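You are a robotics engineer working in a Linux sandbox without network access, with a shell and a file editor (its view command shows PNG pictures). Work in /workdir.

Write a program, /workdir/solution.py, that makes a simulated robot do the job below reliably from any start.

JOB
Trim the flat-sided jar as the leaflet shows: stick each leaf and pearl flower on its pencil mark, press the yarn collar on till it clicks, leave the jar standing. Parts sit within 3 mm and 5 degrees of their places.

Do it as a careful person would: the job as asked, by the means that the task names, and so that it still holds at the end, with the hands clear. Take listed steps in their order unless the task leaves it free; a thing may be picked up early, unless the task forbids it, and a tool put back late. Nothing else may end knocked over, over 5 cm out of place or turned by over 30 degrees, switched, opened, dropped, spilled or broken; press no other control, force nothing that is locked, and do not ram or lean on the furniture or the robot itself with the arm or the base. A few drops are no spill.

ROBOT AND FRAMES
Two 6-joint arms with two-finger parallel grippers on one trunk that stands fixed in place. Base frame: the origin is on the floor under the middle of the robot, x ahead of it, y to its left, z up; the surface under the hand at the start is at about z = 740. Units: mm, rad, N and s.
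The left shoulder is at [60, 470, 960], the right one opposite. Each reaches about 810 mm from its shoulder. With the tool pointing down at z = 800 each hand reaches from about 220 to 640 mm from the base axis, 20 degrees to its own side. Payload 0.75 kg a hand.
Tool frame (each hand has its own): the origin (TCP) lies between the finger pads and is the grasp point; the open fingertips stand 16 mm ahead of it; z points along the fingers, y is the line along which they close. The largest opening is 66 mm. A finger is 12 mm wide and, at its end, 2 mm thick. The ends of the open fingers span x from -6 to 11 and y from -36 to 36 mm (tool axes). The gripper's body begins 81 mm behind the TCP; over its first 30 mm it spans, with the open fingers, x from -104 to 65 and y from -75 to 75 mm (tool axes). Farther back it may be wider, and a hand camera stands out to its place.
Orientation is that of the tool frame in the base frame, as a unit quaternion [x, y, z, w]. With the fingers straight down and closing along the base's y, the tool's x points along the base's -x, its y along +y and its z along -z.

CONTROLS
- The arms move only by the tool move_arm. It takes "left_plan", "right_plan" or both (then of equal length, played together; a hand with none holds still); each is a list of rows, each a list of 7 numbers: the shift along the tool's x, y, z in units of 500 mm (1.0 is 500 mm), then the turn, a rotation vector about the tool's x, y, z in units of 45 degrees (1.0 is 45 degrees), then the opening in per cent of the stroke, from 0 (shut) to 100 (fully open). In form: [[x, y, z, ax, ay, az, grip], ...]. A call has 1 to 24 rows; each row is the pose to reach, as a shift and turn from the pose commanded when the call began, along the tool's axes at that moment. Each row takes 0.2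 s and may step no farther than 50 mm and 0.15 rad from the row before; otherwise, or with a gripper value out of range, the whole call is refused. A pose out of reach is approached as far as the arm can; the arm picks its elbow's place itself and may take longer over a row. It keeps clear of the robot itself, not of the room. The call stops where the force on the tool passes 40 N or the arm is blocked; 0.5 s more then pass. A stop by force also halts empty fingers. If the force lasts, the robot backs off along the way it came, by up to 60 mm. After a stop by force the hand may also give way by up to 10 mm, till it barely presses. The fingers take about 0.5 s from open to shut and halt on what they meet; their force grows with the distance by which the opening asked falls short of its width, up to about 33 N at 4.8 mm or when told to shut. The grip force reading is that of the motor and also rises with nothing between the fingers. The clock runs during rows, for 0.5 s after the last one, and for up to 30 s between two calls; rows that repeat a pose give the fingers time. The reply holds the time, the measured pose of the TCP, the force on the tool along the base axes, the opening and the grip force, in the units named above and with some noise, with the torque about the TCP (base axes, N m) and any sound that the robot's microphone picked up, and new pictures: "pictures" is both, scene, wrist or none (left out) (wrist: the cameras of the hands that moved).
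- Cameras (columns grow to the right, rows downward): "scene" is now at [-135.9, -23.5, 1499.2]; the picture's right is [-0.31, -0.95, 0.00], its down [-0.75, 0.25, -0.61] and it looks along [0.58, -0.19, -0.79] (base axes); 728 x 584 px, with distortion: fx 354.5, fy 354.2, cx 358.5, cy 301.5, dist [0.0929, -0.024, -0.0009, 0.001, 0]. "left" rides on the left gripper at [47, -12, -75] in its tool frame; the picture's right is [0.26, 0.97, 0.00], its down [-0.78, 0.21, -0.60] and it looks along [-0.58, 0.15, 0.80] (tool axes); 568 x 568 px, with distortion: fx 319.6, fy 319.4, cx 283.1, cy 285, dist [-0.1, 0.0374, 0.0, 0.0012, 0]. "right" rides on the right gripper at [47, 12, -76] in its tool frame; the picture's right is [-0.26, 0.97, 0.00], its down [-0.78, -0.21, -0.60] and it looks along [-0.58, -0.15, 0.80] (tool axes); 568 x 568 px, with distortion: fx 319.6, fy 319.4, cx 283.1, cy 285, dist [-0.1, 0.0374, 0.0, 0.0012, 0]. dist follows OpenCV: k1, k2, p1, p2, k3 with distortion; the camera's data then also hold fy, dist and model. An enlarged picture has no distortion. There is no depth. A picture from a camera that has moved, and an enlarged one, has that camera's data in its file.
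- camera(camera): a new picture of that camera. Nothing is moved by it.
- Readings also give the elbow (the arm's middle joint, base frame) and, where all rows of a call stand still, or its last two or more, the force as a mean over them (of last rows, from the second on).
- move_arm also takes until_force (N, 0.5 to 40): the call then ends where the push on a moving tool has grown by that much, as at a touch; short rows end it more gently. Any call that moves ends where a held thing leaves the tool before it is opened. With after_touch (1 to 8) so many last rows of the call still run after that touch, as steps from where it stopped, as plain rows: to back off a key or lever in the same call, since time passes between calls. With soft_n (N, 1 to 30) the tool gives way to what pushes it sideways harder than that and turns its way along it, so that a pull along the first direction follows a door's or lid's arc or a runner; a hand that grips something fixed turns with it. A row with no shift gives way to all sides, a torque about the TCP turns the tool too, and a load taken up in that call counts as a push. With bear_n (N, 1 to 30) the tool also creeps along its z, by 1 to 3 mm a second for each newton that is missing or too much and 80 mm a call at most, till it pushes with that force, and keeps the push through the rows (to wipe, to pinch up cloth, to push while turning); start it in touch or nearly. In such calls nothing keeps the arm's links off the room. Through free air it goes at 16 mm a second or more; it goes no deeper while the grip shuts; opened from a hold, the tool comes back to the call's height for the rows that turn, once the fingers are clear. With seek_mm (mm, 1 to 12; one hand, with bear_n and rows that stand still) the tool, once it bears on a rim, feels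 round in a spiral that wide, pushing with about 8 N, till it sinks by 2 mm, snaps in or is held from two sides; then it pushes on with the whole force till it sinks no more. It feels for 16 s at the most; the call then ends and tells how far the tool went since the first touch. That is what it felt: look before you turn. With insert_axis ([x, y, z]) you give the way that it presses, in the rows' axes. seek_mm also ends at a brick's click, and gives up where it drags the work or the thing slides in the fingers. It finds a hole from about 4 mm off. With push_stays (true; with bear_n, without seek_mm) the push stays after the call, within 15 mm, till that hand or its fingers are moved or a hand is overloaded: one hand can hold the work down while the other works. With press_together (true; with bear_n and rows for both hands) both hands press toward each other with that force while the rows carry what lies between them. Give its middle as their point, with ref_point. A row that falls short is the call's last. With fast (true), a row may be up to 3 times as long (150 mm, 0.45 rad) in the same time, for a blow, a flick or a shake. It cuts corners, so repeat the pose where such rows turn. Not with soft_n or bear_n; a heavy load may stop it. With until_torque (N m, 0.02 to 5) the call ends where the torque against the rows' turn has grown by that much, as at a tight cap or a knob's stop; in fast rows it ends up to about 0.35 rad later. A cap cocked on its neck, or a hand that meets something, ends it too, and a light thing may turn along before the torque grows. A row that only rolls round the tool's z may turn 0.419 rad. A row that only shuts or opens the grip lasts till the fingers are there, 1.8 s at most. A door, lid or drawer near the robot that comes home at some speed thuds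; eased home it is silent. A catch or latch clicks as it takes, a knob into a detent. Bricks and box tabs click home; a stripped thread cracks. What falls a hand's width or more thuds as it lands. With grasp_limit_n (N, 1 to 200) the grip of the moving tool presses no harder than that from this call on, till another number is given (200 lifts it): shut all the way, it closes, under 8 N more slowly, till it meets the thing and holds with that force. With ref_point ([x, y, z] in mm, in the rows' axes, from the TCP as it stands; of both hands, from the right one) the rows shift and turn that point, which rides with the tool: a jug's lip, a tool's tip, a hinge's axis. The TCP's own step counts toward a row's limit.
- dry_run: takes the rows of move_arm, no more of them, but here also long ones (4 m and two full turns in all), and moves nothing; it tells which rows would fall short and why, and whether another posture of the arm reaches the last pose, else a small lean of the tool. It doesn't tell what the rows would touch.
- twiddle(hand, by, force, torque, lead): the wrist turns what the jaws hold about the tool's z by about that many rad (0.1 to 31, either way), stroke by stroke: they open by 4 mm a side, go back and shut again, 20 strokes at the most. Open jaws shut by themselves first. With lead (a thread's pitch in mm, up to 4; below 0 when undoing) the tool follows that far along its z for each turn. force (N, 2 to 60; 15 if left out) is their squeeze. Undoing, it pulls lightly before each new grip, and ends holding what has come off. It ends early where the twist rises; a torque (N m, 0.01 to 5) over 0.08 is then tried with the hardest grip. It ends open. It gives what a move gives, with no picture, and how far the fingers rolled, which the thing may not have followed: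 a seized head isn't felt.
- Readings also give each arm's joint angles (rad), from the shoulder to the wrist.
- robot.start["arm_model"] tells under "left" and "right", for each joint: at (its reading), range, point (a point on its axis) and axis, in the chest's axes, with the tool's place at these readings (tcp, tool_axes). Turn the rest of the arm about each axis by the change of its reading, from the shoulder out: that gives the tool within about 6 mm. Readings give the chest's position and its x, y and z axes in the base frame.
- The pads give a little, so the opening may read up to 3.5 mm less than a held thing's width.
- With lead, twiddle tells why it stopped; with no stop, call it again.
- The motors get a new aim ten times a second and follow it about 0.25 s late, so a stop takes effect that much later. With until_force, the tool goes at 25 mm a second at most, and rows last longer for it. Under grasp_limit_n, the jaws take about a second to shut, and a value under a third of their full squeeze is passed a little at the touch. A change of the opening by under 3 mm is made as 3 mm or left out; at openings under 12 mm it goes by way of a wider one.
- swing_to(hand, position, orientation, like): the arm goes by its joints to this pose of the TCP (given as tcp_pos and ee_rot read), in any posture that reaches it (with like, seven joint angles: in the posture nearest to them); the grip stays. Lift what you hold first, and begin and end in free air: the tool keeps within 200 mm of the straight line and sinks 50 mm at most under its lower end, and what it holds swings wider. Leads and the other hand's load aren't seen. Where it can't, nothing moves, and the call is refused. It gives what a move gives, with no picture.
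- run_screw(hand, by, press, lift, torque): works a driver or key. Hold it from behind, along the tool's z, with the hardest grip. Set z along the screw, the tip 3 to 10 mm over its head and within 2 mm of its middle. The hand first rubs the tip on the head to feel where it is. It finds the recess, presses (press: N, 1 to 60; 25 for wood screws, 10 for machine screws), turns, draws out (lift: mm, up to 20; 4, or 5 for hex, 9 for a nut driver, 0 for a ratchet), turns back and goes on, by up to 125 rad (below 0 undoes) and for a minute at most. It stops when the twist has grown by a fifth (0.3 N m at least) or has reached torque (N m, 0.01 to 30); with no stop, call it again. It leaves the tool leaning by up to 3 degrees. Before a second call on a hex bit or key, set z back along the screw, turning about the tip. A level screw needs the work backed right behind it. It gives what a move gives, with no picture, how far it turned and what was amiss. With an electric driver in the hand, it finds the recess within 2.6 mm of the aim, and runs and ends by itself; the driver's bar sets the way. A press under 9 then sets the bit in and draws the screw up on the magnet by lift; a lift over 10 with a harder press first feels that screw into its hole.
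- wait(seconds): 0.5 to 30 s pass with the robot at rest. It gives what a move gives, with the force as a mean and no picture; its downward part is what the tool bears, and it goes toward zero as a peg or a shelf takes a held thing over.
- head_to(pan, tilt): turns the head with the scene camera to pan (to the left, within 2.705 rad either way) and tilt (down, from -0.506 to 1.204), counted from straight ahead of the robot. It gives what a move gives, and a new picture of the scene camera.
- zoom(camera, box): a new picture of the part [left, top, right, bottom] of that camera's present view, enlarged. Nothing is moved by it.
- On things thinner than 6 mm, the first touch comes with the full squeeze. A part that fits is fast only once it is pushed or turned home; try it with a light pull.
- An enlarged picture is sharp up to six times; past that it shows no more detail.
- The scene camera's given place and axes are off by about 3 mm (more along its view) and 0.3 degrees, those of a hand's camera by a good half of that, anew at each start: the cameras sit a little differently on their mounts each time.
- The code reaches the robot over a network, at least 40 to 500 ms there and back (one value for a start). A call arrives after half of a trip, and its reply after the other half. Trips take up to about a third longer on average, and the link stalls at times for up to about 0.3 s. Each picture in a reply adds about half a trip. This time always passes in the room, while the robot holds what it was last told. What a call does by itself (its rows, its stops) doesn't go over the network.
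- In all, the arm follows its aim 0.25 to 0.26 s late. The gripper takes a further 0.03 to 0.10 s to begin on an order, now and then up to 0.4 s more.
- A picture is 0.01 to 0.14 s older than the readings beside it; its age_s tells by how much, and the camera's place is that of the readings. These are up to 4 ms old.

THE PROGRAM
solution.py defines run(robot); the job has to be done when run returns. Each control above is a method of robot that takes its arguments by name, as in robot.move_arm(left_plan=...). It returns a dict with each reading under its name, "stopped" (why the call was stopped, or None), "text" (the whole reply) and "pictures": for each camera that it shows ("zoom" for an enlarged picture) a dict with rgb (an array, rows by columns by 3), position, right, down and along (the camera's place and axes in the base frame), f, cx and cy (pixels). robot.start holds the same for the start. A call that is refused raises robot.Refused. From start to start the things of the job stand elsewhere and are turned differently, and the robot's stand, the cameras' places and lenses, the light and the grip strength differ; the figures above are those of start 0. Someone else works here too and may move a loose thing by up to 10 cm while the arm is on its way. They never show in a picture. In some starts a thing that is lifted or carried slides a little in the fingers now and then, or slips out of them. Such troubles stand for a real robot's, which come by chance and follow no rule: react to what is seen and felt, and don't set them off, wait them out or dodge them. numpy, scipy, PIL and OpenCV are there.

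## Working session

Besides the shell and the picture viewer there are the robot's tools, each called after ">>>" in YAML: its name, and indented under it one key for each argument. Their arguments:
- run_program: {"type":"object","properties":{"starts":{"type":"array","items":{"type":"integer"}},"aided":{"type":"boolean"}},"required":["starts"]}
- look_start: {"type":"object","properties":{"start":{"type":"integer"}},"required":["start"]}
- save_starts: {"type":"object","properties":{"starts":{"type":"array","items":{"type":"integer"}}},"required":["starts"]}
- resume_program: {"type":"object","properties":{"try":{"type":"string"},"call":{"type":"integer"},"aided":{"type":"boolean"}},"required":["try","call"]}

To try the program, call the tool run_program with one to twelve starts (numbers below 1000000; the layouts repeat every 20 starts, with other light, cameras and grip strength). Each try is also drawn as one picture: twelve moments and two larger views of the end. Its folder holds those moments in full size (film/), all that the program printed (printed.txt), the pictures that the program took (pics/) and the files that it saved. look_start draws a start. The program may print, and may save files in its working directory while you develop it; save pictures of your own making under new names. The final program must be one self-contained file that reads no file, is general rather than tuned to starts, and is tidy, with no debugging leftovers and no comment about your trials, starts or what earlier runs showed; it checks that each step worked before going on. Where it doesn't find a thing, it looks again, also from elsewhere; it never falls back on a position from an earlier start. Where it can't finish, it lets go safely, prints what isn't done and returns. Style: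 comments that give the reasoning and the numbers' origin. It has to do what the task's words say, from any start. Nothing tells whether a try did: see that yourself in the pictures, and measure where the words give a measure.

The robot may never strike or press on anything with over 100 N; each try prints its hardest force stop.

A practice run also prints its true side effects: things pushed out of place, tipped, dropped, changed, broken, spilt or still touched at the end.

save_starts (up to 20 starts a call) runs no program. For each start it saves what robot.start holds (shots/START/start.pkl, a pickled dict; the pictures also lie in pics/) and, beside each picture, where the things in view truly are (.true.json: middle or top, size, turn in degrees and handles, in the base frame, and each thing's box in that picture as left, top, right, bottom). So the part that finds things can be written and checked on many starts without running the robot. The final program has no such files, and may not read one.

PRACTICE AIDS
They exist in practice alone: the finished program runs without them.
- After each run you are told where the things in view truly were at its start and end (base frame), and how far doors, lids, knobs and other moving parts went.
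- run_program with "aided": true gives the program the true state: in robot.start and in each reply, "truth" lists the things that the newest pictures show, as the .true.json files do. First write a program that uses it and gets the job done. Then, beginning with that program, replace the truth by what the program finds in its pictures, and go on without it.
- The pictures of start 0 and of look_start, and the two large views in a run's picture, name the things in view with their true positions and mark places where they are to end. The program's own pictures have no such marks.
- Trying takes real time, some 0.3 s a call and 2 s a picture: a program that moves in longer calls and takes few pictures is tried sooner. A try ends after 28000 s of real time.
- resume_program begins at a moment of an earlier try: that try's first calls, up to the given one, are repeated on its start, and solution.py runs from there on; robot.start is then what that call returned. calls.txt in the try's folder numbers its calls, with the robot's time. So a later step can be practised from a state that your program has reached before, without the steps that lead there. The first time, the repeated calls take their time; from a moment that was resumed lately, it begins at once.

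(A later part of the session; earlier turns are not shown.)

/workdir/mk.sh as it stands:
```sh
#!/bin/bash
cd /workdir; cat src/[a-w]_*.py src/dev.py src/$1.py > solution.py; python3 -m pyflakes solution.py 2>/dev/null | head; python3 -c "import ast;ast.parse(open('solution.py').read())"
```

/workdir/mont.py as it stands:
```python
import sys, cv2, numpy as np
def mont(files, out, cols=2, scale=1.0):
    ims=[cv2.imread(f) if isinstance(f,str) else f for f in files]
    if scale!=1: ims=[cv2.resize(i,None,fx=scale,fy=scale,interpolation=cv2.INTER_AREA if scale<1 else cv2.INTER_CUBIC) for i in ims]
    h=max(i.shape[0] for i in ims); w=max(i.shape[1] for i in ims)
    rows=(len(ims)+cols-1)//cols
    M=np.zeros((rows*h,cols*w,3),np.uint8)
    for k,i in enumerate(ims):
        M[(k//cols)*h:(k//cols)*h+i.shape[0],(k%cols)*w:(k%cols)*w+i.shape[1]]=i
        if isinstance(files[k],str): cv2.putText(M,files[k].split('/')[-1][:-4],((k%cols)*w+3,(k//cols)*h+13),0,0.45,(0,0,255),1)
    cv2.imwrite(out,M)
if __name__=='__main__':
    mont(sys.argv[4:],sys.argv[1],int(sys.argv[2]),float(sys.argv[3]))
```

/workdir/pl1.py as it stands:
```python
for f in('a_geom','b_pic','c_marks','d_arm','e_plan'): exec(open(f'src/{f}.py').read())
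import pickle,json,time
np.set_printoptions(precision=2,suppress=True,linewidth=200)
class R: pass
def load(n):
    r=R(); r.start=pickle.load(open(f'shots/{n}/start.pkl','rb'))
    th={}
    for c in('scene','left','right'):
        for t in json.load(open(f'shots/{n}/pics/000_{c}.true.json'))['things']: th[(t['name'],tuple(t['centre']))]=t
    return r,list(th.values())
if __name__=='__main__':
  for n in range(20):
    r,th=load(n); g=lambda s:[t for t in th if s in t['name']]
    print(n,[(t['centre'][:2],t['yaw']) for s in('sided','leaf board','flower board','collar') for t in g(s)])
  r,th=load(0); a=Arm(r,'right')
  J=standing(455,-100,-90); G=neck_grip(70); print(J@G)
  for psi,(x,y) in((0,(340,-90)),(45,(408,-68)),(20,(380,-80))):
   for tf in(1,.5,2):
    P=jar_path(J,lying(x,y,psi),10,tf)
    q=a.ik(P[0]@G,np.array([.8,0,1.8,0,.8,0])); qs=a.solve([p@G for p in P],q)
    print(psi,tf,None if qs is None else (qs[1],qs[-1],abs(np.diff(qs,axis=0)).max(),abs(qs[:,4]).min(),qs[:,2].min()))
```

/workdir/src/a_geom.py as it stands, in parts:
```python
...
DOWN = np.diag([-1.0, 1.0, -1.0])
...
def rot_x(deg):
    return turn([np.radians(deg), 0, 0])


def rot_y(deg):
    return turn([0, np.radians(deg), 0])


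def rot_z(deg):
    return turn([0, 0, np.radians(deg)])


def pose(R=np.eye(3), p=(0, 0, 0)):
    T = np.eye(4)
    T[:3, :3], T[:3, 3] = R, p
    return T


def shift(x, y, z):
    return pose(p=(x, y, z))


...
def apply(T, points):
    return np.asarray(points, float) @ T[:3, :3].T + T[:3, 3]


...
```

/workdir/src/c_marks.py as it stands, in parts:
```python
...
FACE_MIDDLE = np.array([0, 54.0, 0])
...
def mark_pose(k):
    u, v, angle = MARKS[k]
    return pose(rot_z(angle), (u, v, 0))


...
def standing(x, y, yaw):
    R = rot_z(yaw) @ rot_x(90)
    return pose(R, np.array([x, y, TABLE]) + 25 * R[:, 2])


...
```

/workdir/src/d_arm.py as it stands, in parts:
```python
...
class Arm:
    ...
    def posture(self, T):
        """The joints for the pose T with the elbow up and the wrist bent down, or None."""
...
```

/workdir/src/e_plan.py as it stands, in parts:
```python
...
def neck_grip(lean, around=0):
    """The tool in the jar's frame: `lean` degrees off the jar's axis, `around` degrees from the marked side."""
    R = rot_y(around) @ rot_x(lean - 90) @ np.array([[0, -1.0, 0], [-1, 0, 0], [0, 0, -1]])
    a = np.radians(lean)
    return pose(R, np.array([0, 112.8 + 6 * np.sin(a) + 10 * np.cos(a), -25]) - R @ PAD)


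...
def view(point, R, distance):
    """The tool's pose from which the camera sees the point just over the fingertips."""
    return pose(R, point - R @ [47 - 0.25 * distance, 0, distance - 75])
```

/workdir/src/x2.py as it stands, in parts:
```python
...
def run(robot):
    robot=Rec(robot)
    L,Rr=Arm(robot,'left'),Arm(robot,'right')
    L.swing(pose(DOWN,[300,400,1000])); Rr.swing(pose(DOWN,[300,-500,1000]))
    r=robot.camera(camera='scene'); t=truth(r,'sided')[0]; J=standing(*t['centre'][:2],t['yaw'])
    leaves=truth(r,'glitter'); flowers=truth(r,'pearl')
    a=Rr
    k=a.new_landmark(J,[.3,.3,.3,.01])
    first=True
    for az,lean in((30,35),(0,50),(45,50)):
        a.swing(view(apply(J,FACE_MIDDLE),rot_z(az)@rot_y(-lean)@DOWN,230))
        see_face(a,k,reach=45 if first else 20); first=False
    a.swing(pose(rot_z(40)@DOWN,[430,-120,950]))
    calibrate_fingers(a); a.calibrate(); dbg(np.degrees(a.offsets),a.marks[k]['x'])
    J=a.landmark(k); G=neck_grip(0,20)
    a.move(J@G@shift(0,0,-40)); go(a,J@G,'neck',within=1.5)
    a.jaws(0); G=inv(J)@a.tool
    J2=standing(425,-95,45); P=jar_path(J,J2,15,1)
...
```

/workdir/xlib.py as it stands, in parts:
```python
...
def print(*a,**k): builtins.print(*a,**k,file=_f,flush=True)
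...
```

```bash
cd /workdir; sed -i 's/((30,35),(0,50),(45,50))/((30,35),(0,50),(60,35))/' src/x2.py; cat > t.py <<'E'
from pl1 import *
r,th=load(0); L,Rr=Arm(r,'left'),Arm(r,'right')
J=standing(455,-100,-90)
for az,lean in((30,35),(0,50),(60,35),(45,50)): print(Rr.posture(view(apply(J,FACE_MIDDLE),rot_z(az)@rot_y(-lean)@DOWN,230)))
J2=standing(425,-95,45); print(Rr.posture(view(apply(J2,FACE_MIDDLE),rot_z(125)@rot_y(-45)@DOWN,200)),Rr.posture(J2@neck_grip(70)@shift(0,0,-50)))
J=J2@shift(0,0,-50)@pose(rot_x(-90))@shift(0,0,50); print(J,Rr.posture(J@neck_grip(70)))
for a,az0 in((L,-55),(Rr,55)):
  for az,lean,dist in((0,20,250),(50,25,200),(-50,25,200),(0,0,150)): print(a.posture(view(apply(J,FACE_MIDDLE),rot_z(az0)@rot_y(-lean)@rot_z(az)@DOWN,dist)))
for m in range(7):
    a=L if m<3 else Rr
    M=J@mark_pose(m)@pose(rot_z(-90 if a is L else 0))@pose(DOWN,(0,0,16)); print(m,a.posture(M),a.posture(shift(0,0,70)@M))
E
python3 t.py
```

```text
[ 0.96  0.07  2.13 -0.59  0.45  0.91]
[ 1.33  0.36  1.96 -1.14  0.96  2.1 ]
[ 0.61  0.07  2.13  0.59  0.45 -0.91]
None
[ 0.31  0.82  1.09  0.74  1.53 -2.02] [ 0.37  1.06  0.86  1.09  1.81 -2.06]
[[  0.71  -0.71   0.   407.32]
 [  0.71   0.71   0.   -77.32]
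 [  0.     0.     1.   790.  ]
 [  0.     0.     0.     1.  ]] [ 1.19  1.04  0.88 -0.33  1.37 -1.07]
[ 1.05  0.37  1.47 -0.04  0.95  0.1 ]
[ 1.05  0.45  1.54 -0.06  0.72  1.  ]
[ 1.04  0.44  1.54 -0.05  0.72 -0.76]
None
[ 0.94  0.17  1.78  0.01  0.85 -0.02]
[ 0.94  0.25  1.85  0.01  0.6  -0.9 ]
[0.95 0.25 1.85 0.01 0.6  0.86]
[ 0.95  0.75  1.06 -0.    1.33 -0.01]
0 [1.07 1.   0.8  0.   1.35 0.67] [1.07 0.94 0.68 0.   1.52 0.67]
1 [1.04 0.95 0.88 0.   1.3  0.25] [1.04 0.88 0.78 0.   1.48 0.25]
2 [ 1.    0.95  0.9  -0.    1.3  -0.17] [ 1.    0.88  0.8  -0.    1.47 -0.17]
3 [0.93 0.73 1.31 0.   1.1  0.15] [0.93 0.64 1.24 0.   1.27 0.15]
4 [0.92 0.85 1.08 0.   1.21 0.14] [0.92 0.77 1.   0.   1.37 0.14]
5 [ 0.88  0.73  1.33 -0.    1.09  0.1 ] [ 0.88  0.63  1.26 -0.    1.26  0.1 ]
6 [ 0.88  0.84  1.11 -0.    1.2   0.09] [ 0.88  0.75  1.03 -0.    1.36  0.09]
```

```bash
cd /workdir; sed -i 's/(0,0,150))/(0,12,150))/' src/x2.py; ./mk.sh x2
```

```text
(no output)
```

>>> run_program:
  starts: [0]
  aided: true

```text
start 0: the program crashed; ended at 357 s after 346 calls; force stops 3, the hardest at 50 N; side effects: none; picture: runs/012_start0/film.png
truly, at the start (base frame, mm): flat-sided jar middle [455.0, -100.0, 804.0], turned -90.0 degrees; glitter leaf middle [326.0, 132.0, 772.0], turned -92.0 degrees; glitter leaf middle [391.0, 130.0, 772.0], turned -92.0 degrees; glitter leaf middle [456.0, 128.0, 772.0], turned -92.0 degrees; large pearl flower middle [409.0, -325.0, 773.0], turned -80.0 degrees; large pearl flower middle [423.0, -399.0, 773.0], turned -63.0 degrees; large pearl flower middle [483.0, -312.0, 773.0], turned -46.0 degrees; large pearl flower middle [497.0, -386.0, 773.0], turned -29.0 degrees; yarn collar middle [468.0, 189.0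, 766.0], turned -77.0 degrees; leaf board middle [392.0, 165.0, 755.0], turned -92.0 degrees; jar leaflet middle [710.0, 5.0, 873.0], turned -78.0 degrees; flower board middle [462.0, -362.0, 755.0], turned -80.0 degrees
truly, at the end (base frame, mm): flat-sided jar middle [376.0, -24.0, 765.0], turned 30.0 degrees; glitter leaf middle [350.0, -15.0, 792.0], turned -37.0 degrees; glitter leaf middle [363.0, -1.0, 792.0], turned -60.0 degrees; glitter leaf middle [383.0, 3.0, 792.0], turned -82.0 degrees; large pearl flower middle [368.0, -43.0, 793.0], turned -114.0 degrees; large pearl flower middle [399.0, -32.0, 793.0], turned -114.0 degrees; large pearl flower middle [379.0, -66.0, 793.0], turned -113.0 degrees; large pearl flower middle [412.0, -43.0, 793.0], turned -113.0 degrees; yarn collar middle [467.0, 189.0, 766.0], turned -77.0 degrees; leaf board middle [391.0, 166.0, 755.0], turned -92.0 degrees; jar leaflet middle [710.0, 5.0, 873.0], turned -78.0 degrees; flower board middle [461.0, -362.0, 755.0], turned -80.0 degrees
Traceback (most recent call last):
  File "solution.py", line 657, in run
    a.move(P[0]@G,step=6); a.follow(a.solve([p@G for p in P[1:]],a.q)); a.look()
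    ~~~~~~^^^^^^^^^^^^^^^
  File "solution.py", line 399, in move
    return self.follow(qs, **options)
           ~~~~~~~~~~~^^^^^^^^^^^^^^^
  File "solution.py", line 390, in follow
    return self.send(aims, **options)
           ~~~~~~~~~^^^^^^^^^^^^^^^^^
  File "solution.py", line 368, in send
    self.read(self.robot.move_arm(**{self.name + '_plan': rows}, **options))
              ~~~~~~~~~~~~~~~~~~~^^^^^^^^^^^^^^^^^^^^^^^^^^^^^^^^^^^^^^^^^^
  File "solution.py", line 543, in call
    try: r = getattr(s.robot, name)(**k)
             ~~~~~~~~~~~~~~~~~~~~~~^^^^^
Refused: row 1 steps farther than a row can; nothing moved
```

```bash
cd /workdir; D=$(ls -d runs/*|tail -1); cut -c1-200 $D/dbg.txt | sed 's/ M \[[^]]*\]//'; ls $D/pics | grep png | tr '\n' ' '
```

```text
face [24. 24. 24. 24. 24. 24. 24.] before [0.02 1.97 3.47] [ 0.66 -0.2  -0.8 ] sd [0.09 0.05 0.11 0.03 0.04 0.04] off [-0.26  0.3  -0.    0.25  0.03 -1.02] [-0.01  0.   -0.01 -0.01]
face [24. 24. 24. 24. 24. 24. 24.] before [-2.35  2.01 -0.88] [ 0.39 -0.02  0.42] sd [0.1  0.02 0.07 0.02 0.08 0.09] off [-0.55  0.21 -0.02  0.71  0.24 -1.84] [-0.07 -0.07  0.04  0.  ]
face [24. 24. 24. 24. 24. 24. 24.] before [ 1.7  -1.73 -0.23] [-0.24  0.05 -0.14] sd [0.06 0.09 0.1  0.03 0.02 0.02] off [-0.52  0.15  0.04  0.88  0.24 -1.87] [-0.13 -0.14  0.26  0.01]
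mount [ 2.17 -1.69 -0.3 ] [-0.1  -0.11  0.14] 0.875
[-0.59  0.04 -0.03  1.06  0.37 -1.97] [-0.21 -0.19  0.05 -0.01]
neck 18 miss [-0.89 -0.1  -0.41 -0.18  0.01 -0.09] True
face [24. 24. 24. 24. 24. 24. 24.] before [-3.03 -1.93  0.36] [ 0.08 -0.06 -0.03] sd [0.05 0.08 0.07 0.05 0.04 0.07] off [-0.58  0.05 -0.02  1.02  0.37 -1.93] [-3.26 -2.09 -0.   -0.  ]
neck 31 miss [-0.41  1.36 -0.07  0.16  0.27 -0.24] True
[[  0.71  -0.71   0.   404.1 ]
 [  0.71   0.71   0.   -79.39]
 [  0.     0.     1.   790.  ]
 [  0.     0.     0.     1.  ]]
down 52.2 [310.59   8.52 769.45] [-23.32  10.93 132.93] F [-4.6 -7.1  4.4] g 41.6 33.2 c-q [ -4.1  -2.6 -14.1  -5.1  -3.9  -2.6]  []
open 53.4 [310.93   7.64 766.97] [-23.59  11.2  132.98] F [-2.5 -6.4  1.9] g 56.3 0.1 c-q [ -4.2  -7.6 -14.1  -1.4  -3.1  -3. ]  []
{'name': 'flat-sided jar', 'centre': [362.0, -44.0, 765.0], 'size': [76.0, 50.0, 129.0], 'yaw': 45.0, 'tilt': 90, 'foot_top_z': [740.0, 790.0]}
face [24. 24. 24. 24. 24. 24. 24.] before [-0.26  0.54  3.11] [ 0.72 -1.34 -1.64] sd [0.07 0.08 0.11 0.06 0.06 0.02] off [-0.59  0.36 -0.05  1.29 -0.26  0.7 ] [-0.  0.  0. -0.]
face [24. 24. 24. 24. 24. 24. 24.] before [0.69 0.19 0.96] [-0.1  -0.19 -0.02] sd [0.07 0.05 0.08 0.06 0.06 0.02] off [-0.55  0.44 -0.12  1.4  -0.26  0.92] [ 0.01 -0.05  0.04  0.  ]
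face [24. 24. 24. 24. 24. 24. 24.] before [-0.24  0.31 -0.55] [-0.   -0.04  0.06] sd [0.04 0.08 0.08 0.06 0.05 0.02] off [-0.49  0.49 -0.25  1.29 -0.13  0.95] [ 0.   -0.04  0.05  0.  ]
face [24. 24. 24. 24. 24. 24. 24.] before [ 0.03 -0.08 -1.  ] [-0.    0.13 -0.02] sd [0.04 0.04 0.06 0.07 0.07 0.02] off [-0.42  0.53 -0.37  1.16 -0.04  1.22] [ 0.13 -0.27  0.08  0.01]
mount [ 0.41 -2.06  1.85] [-0.18  0.19 -0.12] 1.0
[-0.42  0.15 -0.24  1.21  0.16  1.31] [-0.13  0.15 -0.02  0.01]
PART 0 55 {'name': 'glitter leaf', 'centre': [326.0, 132.0, 772.0], 'size': [28.0, 11.0, 4.0], 'yaw': -92.0, 'tilt': 0, 'foot_top_z': [770.0, 774.0]}
pick 67 miss [ 1.03  0.88 -0.17 -0.06 -0.   -0.07] False
shut 88.5 [324.87 127.29 788.37] [  0.25  -0.02 -91.68] F [-0.3  0.9 -0.5] g 8.8 13.4 c-q [  0.8 -25.4 -16.8   1.9   4.2  -6.8]  []
lifted 90.7 [324.85 127.64 858.37] [  0.28   0.44 -91.86] F [ 0.1 -0.4 -2.9] g 8.8 13.0 c-q [  1.3 -30.3 -12.2   1.5  -1.3  -2.8]  []
face [24. 23. 20.  0. 11.  0. 24.] before [-0.47 -0.13 -0.17] [ 0.03 -0.08 -0.14] sd [0.09 0.03 0.15 0.15 0.18 0.03] off [-0.41  0.12 -0.19  1.16  0.14  1.43] [-0.2   0.27 -0.03  0.01]
hover 81 miss [ 0.74 -1.02  1.57 -0.53 -0.19  0.02] False
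press 0 z=[-0.17  0.59 -2.46] 101.8 [341.29 -49.89 805.88] [  0.58   0.25 -22.28] F [-0.2 -0.7  4.1] g 8.8 13.1 c-q [ -0.6 -16.1   1.4   2.5  -6.8  -0.7]  []
press -2 z=[-0.15  0.53 -2.58] 102.6 [341.31 -49.95 805.76] [  0.5    0.24 -22.27] F [ 1.5 -5.  10.1] g 8.8 13.3 c-q [ -0.4 -12.9   1.4   1.7  -8.9  -0.5]  []
press -4 z=[ 0.04  0.25 -2.66] 103.5 [341.51 -50.23 805.68] [  0.39   0.22 -22.28] F [ 1.2 -1.7 11.4] g 8.8 12.6 c-q [  0.  -10.8   3.7   0.8 -11.5   0.2]  []
press -7 z=[ 0.17 -0.28 -2.77] 104.3 [341.63 -50.77 805.57] [  0.25   0.14 -22.28] F [-0.6  1.9 12. ] g 8.8 12.3 c-q [ -0.1  -7.3   6.6   0.3 -15.1   0.1]  []
press -10 z=[ 0.77 -1.24 -2.6 ] 105.1 [342.23 -51.73 805.74] [ -0.01  -0.1  -22.28] F [ 0.5 -0.9 13.8] g 8.8 12.5 c-q [ -0.1  -2.9   8.5   0.7 -15.2   0. ]  []
press -14 z=[ 0.97 -1.82 -2.7 ] 105.9 [342.43 -52.3  805.64] [ -0.14  -0.22 -22.28] F [-2.5  2.9 15.7] g 8.8 12.8 c-q [ -0.3   1.6  12.6   0.8 -20.9  -0.2]  []
open 108.1 [340.24 -50.3  808.26] [  0.43   0.47 -22.38] F [ 0.3  1.1 -1.1] g 14.7 0.0 c-q [ -1.3 -42.8   4.1   0.2  -9.1   1. ]  []
[{'name': 'glitter leaf', 'centre': [335.0, -47.0, 792.0], 'size': [28.0, 11.0, 4.0], 'yaw': -23.0, 'tilt': 0, 'foot_top_z': [790.0, 794.0]}, {'name': 'glitter leaf', 'centre': [391.0, 130.0, 772.0], 
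PART 1 94 {'name': 'glitter leaf', 'centre': [391.0, 130.0, 772.0], 'size': [28.0, 11.0, 4.0], 'yaw': -92.0, 'tilt': 0, 'foot_top_z': [770.0, 774.0]}
pick 106 miss [ 0.74  0.73  1.56 -0.08  0.01  0.25] False
shut 125.5 [390.32 128.78 784.51] [  0.34   0.41 -91.98] F [-2.4  2.4  1.2] g 8.8 16.8 c-q [-1.8 -8.6 -8.6  5.4  5.  -2.9]  []
lifted 127.7 [388.62 130.05 854.69] [  0.04   0.44 -91.95] F [ 0.9 -1.5 -4.2] g 8.4 16.0 c-q [ -0.5 -30.4 -23.4   0.1   9.6   0.1]  []
face [14. 18.  0. 13.  0. 23.] before [ 0.92 -1.99 -0.4 ] [-0.15  0.16  0.04] sd [0.12 0.07 0.22 0.29 0.36 0.04] off [-0.4   0.17 -0.28  1.14  0.21  1.47] [-0.06  0.04 -0.01  0.01]
hover 120 miss [ 0.66 -1.06  0.88 -0.33 -0.29  0.06] False
open 139.1 [349.25 -31.97 806.89] [  0.52   0.86 -44.58] F [-2.5  5.1  0. ] g 14.3 0.2 c-q [ 2.4 -7.2 -8.8  2.8 -7.3 -1.1]  []
[{'name': 'glitter leaf', 'centre': [335.0, -47.0, 792.0], 'size': [28.0, 11.0, 4.0], 'yaw': -23.0, 'tilt': 0, 'foot_top_z': [790.0, 794.0]}, {'name': 'glitter leaf', 'centre': [346.0, -29.0, 792.0], 
PART 2 125 {'name': 'glitter leaf', 'centre': [456.0, 128.0, 772.0], 'size': [28.0, 11.0, 4.0], 'yaw': -92.0, 'tilt': 0, 'foot_top_z': [770.0, 774.0]}
pick 137 miss [-0.14 -2.1   1.28 -0.35 -0.16  0.05] False
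shut 155.7 [456.61 126.44 787.31] [  0.14  -0.02 -92.08] F [ 1.7 -1.2 -0.2] g 8.8 12.1 c-q [ -1.7 -34.9  -5.6  -0.9   2.9   1.2]  []
lifted 157.9 [457.28 126.51 859.01] [  0.29  -0.24 -92.23] F [ 0.5 -0.8 -3.1] g 8.8 12.4 c-q [ -1.6 -37.9 -16.5   1.3   4.3   3.3]  []
face [24.  0.  2.  0. 15.] before [ 0.96 -1.56 -0.39] [-0.73  0.33  0.02] sd [0.14 0.16 0.33 0.73 0.82 0.04] off [-0.4   0.17 -0.28  1.14  0.21  1.47] [-0.06  0.04 -0.01  0.01]
hover 151 miss [-0.18 -0.44 -0.01 -0.08 -0.18 -0.09] False
press 0 z=[-0.39  1.13 -0.33] 167.6 [370.35 -18.27 806.97] [  0.18   0.24 -66.55] F [ 0.7 -2.3  5.9] g 8.8 12.6 c-q [ 0.8 -5.1 -3.1 -0.9 -0.7 -0.6]  []
press -2 z=[-0.78  0.93 -1.6 ] 168.4 [369.96 -18.47 805.69] [  0.09   0.23 -66.55] F [ 1.  -0.2  8.9] g 8.8 13.0 c-q [ 0.5 -3.2 -4.4 -2.2 -0.6 -0.6]  []
press -4 z=[-0.71  1.   -1.62] 169.2 [370.03 -18.4  805.68] [  0.05   0.06 -66.55] F [ 1.2 -1.9 13.5] g 8.8 12.6 c-q [ 0.4  2.8 -9.5 -1.7  1.3 -0.8]  []
press -7 z=[-0.66  0.91 -1.6 ] 170.1 [370.08 -18.49 805.7 ] [ -0.02   0.01 -66.54] F [ 0.   0.6 14.3] g 8.8 12.3 c-q [ 0.7  7.7 -8.9 -2.3 -2.9 -0.5]  []
press -10 z=[-0.5   0.67 -1.6 ] 170.9 [370.24 -18.73 805.7 ] [ -0.03  -0.03 -66.54] F [-4.7  9.1 11.9] g 8.8 12.8 c-q [ 0.7 10.7 -4.6 -2.3 -9.5 -0.5]  []
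press -14 z=[-0.35  0.4  -1.62] 171.7 [370.38 -19.   805.68] [ -0.02   0.01 -66.55] F [-7.3 11.8 17.9] g 8.8 12.2 c-q [  0.6  13.6   3.2  -2.3 -20.9  -0.5]  []
open 173.9 [369.44 -20.25 805.68] [  0.3    0.13 -66.55] F [ 1.8 -2.6  4.3] g 14.7 0.0 c-q [  1.2 -12.9  -7.6   0.8  -0.2  -2.3]  []
[{'name': 'glitter leaf', 'centre': [335.0, -48.0, 792.0], 'size': [28.0, 11.0, 4.0], 'yaw': -23.0, 'tilt': 0, 'foot_top_z': [790.0, 794.0]}, {'name': 'glitter leaf', 'centre': [347.0, -29.0, 792.0], 
face [13. 13. 14. 24. 24. 24. 24.] before [ 0.74 -2.14 -0.56] [ 0.04 -0.14 -0.18] sd [0.08 0.07 0.16 0.08 0.07 0.05] off [-0.55  0.09 -0.09  1.05  0.4  -1.99] [-0.15 -0.92 -0.09 -0.  ]
face [14. 15. 15. 24. 24. 24. 24.] before [ 1.2  -1.71 -0.42] [-0.04  0.07 -0.1 ] sd [0.05 0.08 0.13 0.08 0.06 0.04] off [-0.49  0.1  -0.11  1.04  0.41 -1.97] [ 0.09 -1.26 -0.12 -0.  ]
face [10. 11. 14. 24. 24. 24. 24.] before [ 1.06  0.17 -0.15] [ 0.   -0.16 -0.18] sd [0.08 0.04 0.11 0.08 0.07 0.04] off [-0.47  0.1  -0.12  1.06  0.42 -2.02] [ 0.17 -1.25 -0.17 -0.  ]
face [11. 14. 14. 24. 24. 24. 24.] before [ 0.31 -0.69 -0.6 ] [ 0.07 -0.08 -0.1 ] sd [0.05 0.03 0.1  0.1  0.09 0.04] off [-0.46  0.08 -0.12  1.07  0.43 -2.01] [ 0.13 -1.4  -0.22 -0.  ]
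PART 3 175 {'name': 'large pearl flower', 'centre': [409.0, -325.0, 773.0], 'size': [16.0, 15.0, 6.0], 'yaw': -80.0, 'tilt': 0, 'foot_top_z': [770.0, 776.0]}
pick 187 miss [ 1.45  1.4   2.27  0.25 -0.49  0.07] False
shut 204.2 [ 408.68 -323.37  785.73] [ 0.07  0.56 64.26] F [ 1.9  0.5 -0.1] g 14.3 9.3 c-q [  3.7 -28.8  -2.6   0.2   1.6   4.5]  []
lifted 206.4 [ 408.67 -322.8   858.57] [ 0.09  0.25 64.42] F [ 0.3  0.  -2.9] g 14.3 9.5 c-q [  2.9 -25.2 -15.7  -1.3   4.7   7.4]  []
face [24. 15. 24.  1.] before [-0.27 -0.88 -1.07] [-0.13 -0.32 -0.05] sd [0.08 0.05 0.17 0.17 0.25 0.07] off [-0.47  0.07 -0.11  1.07  0.43 -1.98] [ 0.06 -1.52 -0.25 -0.  ]
hover 199 miss [ 0.42 -0.37 -0.11 -0.11 -0.13 -0.04] True
press 0 z=[-0.81 -1.05  0.32] 215.2 [365.06 -71.69 805.79] [ 0.27  0.77 45.02] F [1.7 0.4 1.9] g 14.3 9.6 c-q [ 1.5 -2.2 -5.4 -4.2 -0.9  1.7]  []
press -1.5 z=[-1.35 -1.51 -0.68] 216.0 [364.53 -72.15 804.8 ] [ 0.17  0.85 45.03] F [ 0.1 -0.4  3. ] g 14.3 10.0 c-q [ 0.9 -0.5 -6.8 -3.2 -3.3  0.9]  []
open 218.2 [363.93 -69.69 805.09] [ 0.28  0.48 45.3 ] F [-3.2 -3.5  0.7] g 20.3 0.0 c-q [  0.9  -3.6 -18.   -4.2   1.6   1.2]  []
[{'name': 'large pearl flower', 'centre': [364.0, -73.0, 793.0], 'size': [16.0, 15.0, 6.0], 'yaw': -98.0, 'tilt': 0, 'foot_top_z': [790.0, 796.0]}, {'name': 'large pearl flower', 'centre': [423.0, -39
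PART 4 208 {'name': 'large pearl flower', 'centre': [423.0, -399.0, 773.0], 'size': [16.0, 15.0, 6.0], 'yaw': -63.0, 'tilt': 0, 'foot_top_z': [770.0, 776.0]}
pick 216 miss [-0.04 -0.19  0.47  0.1   0.15 -0.08] True
shut 232.2 [ 422.62 -396.91  785.91] [ 0.08  0.03 80.56] F [-0.7 -1.   4. ] g 14.3 9.6 c-q [ 0.1 -6.5 -4.5  0.   2.8 -1.5]  []
lifted 234.4 [ 423.06 -396.89  858.89] [-0.12 -0.41 80.85] F [-0.2  0.2 -2.5] g 14.3 10.1 c-q [  0.6 -25.  -14.5  -0.8   3.8   4.7]  []
face [24. 24. 24.] before [-0.2  -0.71 -1.04] [-0.31 -0.08 -0.01] sd [0.07 0.02 0.22 0.42 0.23 0.12] off [-0.47  0.05 -0.1   1.07  0.42 -1.98] [ 0.03 -1.59 -0.27 -0.  ]
hover 225 miss [ 0.24 -0.25  0.26  0.03 -0.12 -0.21] True
open 241.8 [390.21 -46.48 807.68] [ 0.16 -0.09 44.56] F [ 3.4  3.6 -1.9] g 20.3 0.0 c-q [ -0.5 -35.1 -10.8   0.9   4.5   1.1]  []
[{'name': 'large pearl flower', 'centre': [364.0, -73.0, 793.0], 'size': [16.0, 15.0, 6.0], 'yaw': -98.0, 'tilt': 0, 'foot_top_z': [790.0, 796.0]}, {'name': 'large pearl flower', 'centre': [388.0, -49
over 237 miss [ 0.44  0.46  0.46  0.07 -0.01 -0.12] False
press 4 z=[ 0.07 -0.06  5.54] 251.8 [390.   -47.23 811.17] [ 0.22 -0.32 44.67] F [ 0.7 -1.1  3.1] g 0.0 0.9 c-q [ -0.1  -3.1 -11.3   0.7   6.8   4. ]  []
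press 2 z=[ 0.08 -0.15  5.54] 252.7 [390.01 -47.32 811.17] [ 0.22 -0.31 44.68] F [-1.5 -1.7  4.9] g 0.0 1.3 c-q [  0.1   0.2 -10.3   0.6   2.5   4.4]  []
press 0 z=[ 0.16 -0.07  5.44] 253.5 [390.09 -47.25 811.08] [ 0.23 -0.32 44.68] F [-1.9 -2.4  5.6] g 0.0 0.5 c-q [ 0.1  2.9 -8.6  0.6 -1.7  4.4]  []
press -3 z=[0.93 0.43 5.56] 254.3 [390.86 -46.75 811.2 ] [ 0.39 -0.38 44.65] F [-6.1 -6.8 11.4] g 0.0 0.9 c-q [ 1.4  6.1 -3.7 -1.5 -7.8  5.9]  []
press -6 z=[1.25 0.75 5.68] 255.1 [391.18 -46.43 811.31] [ 0.41 -0.45 44.65] F [-4.7 -5.3 15.2] g 0.0 1.1 c-q [  1.4  10.3  -0.5  -1.1 -13.8   5.8]  []
press -10 z=[2.45 2.02 5.96] 255.9 [392.38 -45.15 811.6 ] [ 0.64 -0.84 44.64] F [-5.5 -6.9 19.1] g 0.0 0.7 c-q [  1.7  16.3   3.2  -1.3 -15.9   6. ]  []
PART 5 246 {'name': 'large pearl flower', 'centre': [483.0, -312.0, 773.0], 'size': [16.0, 15.0, 6.0], 'yaw': -46.0, 'tilt': 0, 'foot_top_z': [770.0, 776.0]}
pick 258 miss [-0.75  0.08 -0.38  0.08  0.06 -0.07] False
shut 272.5 [ 484.53 -306.88  788.29] [ 0.11 -0.43 98.21] F [-2.9 -1.5  2. ] g 14.3 9.7 c-q [ 2.3 -8.  -8.9 -0.   2.4  2.7]  []
lifted 274.7 [ 484.96 -305.88  860.34] [ 0.09 -0.77 98.39] F [ 1.1 -0.1 -3. ] g 14.3 10.2 c-q [  1.6 -33.2 -12.4  -2.6   3.7   6.2]  []
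face [24. 10.] before [-0.28 -0.32 -4.14] [-3.35 -4.06  0.85] sd [0.21 0.14 0.82 1.44 1.37 0.19] off [-0.47  0.05 -0.1   1.07  0.43 -1.98] [ 0.04 -1.6  -0.28 -0.  ]
hover 272 miss [ 0.36 -0.48 -0.16 -0.08  0.09 -0.04] False
press 0 z=[-0.46  0.1   1.38] 285.0 [387.81 -88.15 809.38] [-0.04 -0.49 45.14] F [0.7 0.8 1.9] g 14.3 10.0 c-q [-0.8 -3.3 -5.1  0.1  0.4 -0.3]  []
press -2 z=[-0.64 -0.95 -0.65] 285.8 [387.63 -89.2  807.36] [-0.14 -0.21 45.14] F [-0.4 -0.6  3.7] g 14.3 10.0 c-q [ 0.5 -3.6 -4.6 -0.6 -4.9  1.5]  []
press -4 z=[-0.52 -0.83 -0.63] 286.6 [387.75 -89.08 807.38] [-0.15 -0.28 45.18] F [-2.4 -2.7  6.4] g 14.3 10.0 c-q [ 0.3 -0.1 -3.7  0.1 -8.4  1.6]  []
press -7 z=[ 0.02 -0.05 -2.11] 287.4 [388.29 -88.3  805.9 ] [-0.03 -0.5  45.15] F [-1.4 -2.1  7.2] g 14.3 10.0 c-q [ 0.1  2.3 -2.5 -0.  -7.7  1. ]  []
press -10 z=[ 0.51  0.1  -3.12] 288.3 [388.78 -88.15 804.89] [ 0.09 -0.56 45.15] F [-3.  -3.4 11.2] g 14.3 9.9 c-q [  1.2   5.7  -1.3  -1.5 -10.4   2.8]  []
press -14 z=[ 0.76  0.19 -3.22] 289.1 [389.03 -88.06 804.79] [ 0.13 -0.62 45.17] F [-5.1 -7.  17.8] g 14.3 9.6 c-q [  1.5  12.6   0.3  -1.8 -17.7   3.7]  []
pull 0 z=[-0.34 -0.41 -2.43] 290.1 [387.93 -88.66 805.58] [-0.13 -0.33 45.05] F [ 1.4  0.9 -3. ] g 14.3 9.8 c-q [  1.8 -37.2 -14.6  -0.3   7.3  -5.2]  []
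pull 5 z=[-0.61 -0.64  2.25] 290.9 [387.66 -88.89 810.26] [-0.14 -0.31 45.41] F [ 0.5  1.1 -2.1] g 14.3 9.3 c-q [  1.6 -36.8 -16.5  -0.    8.4  -0.1]  []
pull 10 z=[-0.38 -0.28  8.97] 291.7 [387.88 -88.53 816.98] [-0.12 -0.33 45.42] F [ 1.4 -0.1 -2.9] g 14.3 9.4 c-q [  1.3 -34.9 -13.7   0.1   4.2   1.2]  []
pull 15 z=[-0.57 -0.43 13.8 ] 292.5 [387.7  -88.68 821.81] [-0.14 -0.3  45.43] F [ 0.7  0.8 -2.7] g 14.3 9.7 c-q [  0.9 -34.8 -14.5   0.3   4.3   1.3]  []
pull 25 z=[-0.14  0.23 23.63] 293.3 [388.13 -88.02 831.64] [-0.13 -0.45 45.46] F [ 0.7  1.5 -2.2] g 14.3 10.1 c-q [  0.  -36.  -12.9   1.5   6.2   0.8]  []
open 295.8 [387.92 -88.75 808.88] [ 0.17 -0.51 45.3 ] F [0.8 0.6 1.7] g 20.3 0.1 c-q [ 0.7 -1.8 -9.9  1.3  4.2  2.2]  []
[{'name': 'large pearl flower', 'centre': [365.0, -72.0, 793.0], 'size': [16.0, 15.0, 6.0], 'yaw': -98.0, 'tilt': 0, 'foot_top_z': [790.0, 796.0]}, {'name': 'large pearl flower', 'centre': [389.0, -48
PART 6 292 {'name': 'large pearl flower', 'centre': [497.0, -386.0, 773.0], 'size': [16.0, 15.0, 6.0], 'yaw': -29.0, 'tilt': 0, 'foot_top_z': [770.0, 776.0]}
pick 304 miss [ 1.56  0.02  0.98 -0.01 -0.43 -0.14] False
shut 313.0 [ 494.25 -384.06  785.51] [  0.44   0.23 114.82] F [1.1 0.5 1. ] g 14.3 10.0 c-q [-0.6 -9.6  5.8 -1.2 -5.4 -1.3]  []
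lifted 315.2 [ 493.35 -384.49  854.54] [ -0.03  -0.29 115.02] F [-0.3  0.4 -3.1] g 14.3 9.9 c-q [  0.3 -29.6 -19.8  -2.1  11.3   3.6]  []
face [24.] before [ 0.14  0.35 -0.67] [-0.13 -0.13  0.04] sd [ 9.44  0.41  1.22  1.75  1.75 22.04] off [-0.47  0.05 -0.11  1.07  0.43 -2.02] [ 0.06 -1.57 -0.28 -0.  ]
hover 318 miss [-0.04 -0.44 -2.1  -0.05 -0.05  0.05] False
press 0 z=[-1.07 -1.04 -0.45] 326.3 [412.14 -58.93 804.78] [ 0.3   0.35 44.59] F [-2.3 -3.   3.7] g 14.3 9.9 c-q [  0.2 -10.9   8.9  -1.4  -5.8  -1.7]  []
press -2 z=[-1.02 -0.99 -0.57] 327.2 [412.18 -58.88 804.66] [ 0.3   0.34 44.59] F [-1.1 -1.1  6.9] g 14.3 10.0 c-q [ 0.2 -8.2 10.3 -1.3 -9.8 -1.7]  []
press -4 z=[-0.94 -0.92 -0.57] 328.0 [412.26 -58.81 804.66] [ 0.31  0.33 44.59] F [-1.5 -1.3  8.4] g 14.3 9.5 c-q [  0.3  -5.3  11.9  -1.3 -14.   -1.7]  []
press -7 z=[-0.56 -0.59 -0.56] 328.8 [412.64 -58.48 804.67] [ 0.39  0.2  44.66] F [-1.8 -1.  14.9] g 14.3 10.0 c-q [  0.5  -0.6  13.6  -1.5 -17.9  -0.3]  []
press -10 z=[0.81 0.8  0.1 ] 329.6 [414.01 -57.09 805.33] [ 0.66 -0.43 44.66] F [-0.8 -1.6 18.4] g 14.3 9.1 c-q [  0.4   6.7  12.6  -0.7 -12.4  -0.6]  []
press -14 z=[2.06 2.05 0.47] 330.4 [415.26 -55.84 805.71] [ 0.95 -0.9  44.64] F [-1.4 -3.  20.4] g 14.3 10.2 c-q [  0.9  14.   13.9  -1.6 -11.8  -0.1]  []
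open 333.4 [413.59 -57.08 806.13] [ 0.61 -0.24 44.66] F [ 1.7  1.6 -0.2] g 20.3 0.0 c-q [ 1.2 -9.2  2.8 -0.3 -6.1 -0.6]  []
[{'name': 'large pearl flower', 'centre': [366.0, -71.0, 793.0], 'size': [16.0, 15.0, 6.0], 'yaw': -98.0, 'tilt': 0, 'foot_top_z': [790.0, 796.0]}, {'name': 'large pearl flower', 'centre': [389.0, -48
neck 343 miss [ -8.73  -5.78 -33.32  -1.95   1.76  -1.2 ] False
shut 356.6 [326.46   4.05 803.63] [-18.77   3.9  134.41] F [-2.9 -4.   0.1] g 0.0 23.2 c-q [  21.1  340.    11.5  101.4 -109.4  179.2]  []
REFUSED move_arm row 1 steps farther than a row can; nothing moved
000_left.png 000_right.png 000_scene.png 003_scene.png 005_zoom.png 007_zoom.png 010_zoom.png 013_zoom.png 015_zoom.png 032_zoom.png 049_zoom.png 051_zoom.png 053_zoom.png 056_zoom.png 058_zoom.png 061_zoom.png 064_zoom.png 070_left.png 072_zoom.png 081_zoom.png 084_zoom.png 086_zoom.png 089_zoom.png 098_zoom.png 106_zoom.png 110_zoom.png 115_left.png 117_zoom.png 126_zoom.png 129_zoom.png 131_zoom.png 133_zoom.png 142_zoom.png 146_zoom.png 150_left.png 152_zoom.png 161_zoom.png 163_zoom.png 166_zoom.png 168_zoom.png 177_zoom.png 184_zoom.png 188_zoom.png 194_zoom.png 196_zoom.png 199_zoom.png 201_zoom.png 205_right.png 207_zoom.png 216_zoom.png 218_zoom.png 220_zoom.png 223_zoom.png 229_zoom.png 232_zoom.png 236_zoom.png 241_right.png 243_zoom.png 247_zoom.png 249_zoom.png 252_zoom.png 254_zoom.png 257_zoom.png 260_zoom.png 277_zoom.png 282_right.png 284_zoom.png 292_zoom.png 294_zoom.png 297_zoom.png 299_zoom.png 307_zoom.png 314_zoom.png 321_zoom.png 322_zoom.png 326_zoom.png 330_right.png 333_zoom.png 341_zoom.png 343_zoom.png 345_zoom.png 347_zoom.png 356_zoom.png 363_zoom.png 367_zoom.png 372_zoom.png 382_right.png 
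```

```bash
cd /workdir; D=runs/012_start0; python3 mont.py pics/m.png 5 0.6 $D/pics/{070_left,072_zoom,081_zoom,084_zoom,086_zoom,089_zoom,098_zoom,106_zoom,110_zoom,199_zoom,205_right,207_zoom,216_zoom,220_zoom,223_zoom,314_zoom,321_zoom,322_zoom,326_zoom,372_zoom}.png
```

```text
(no output)
```

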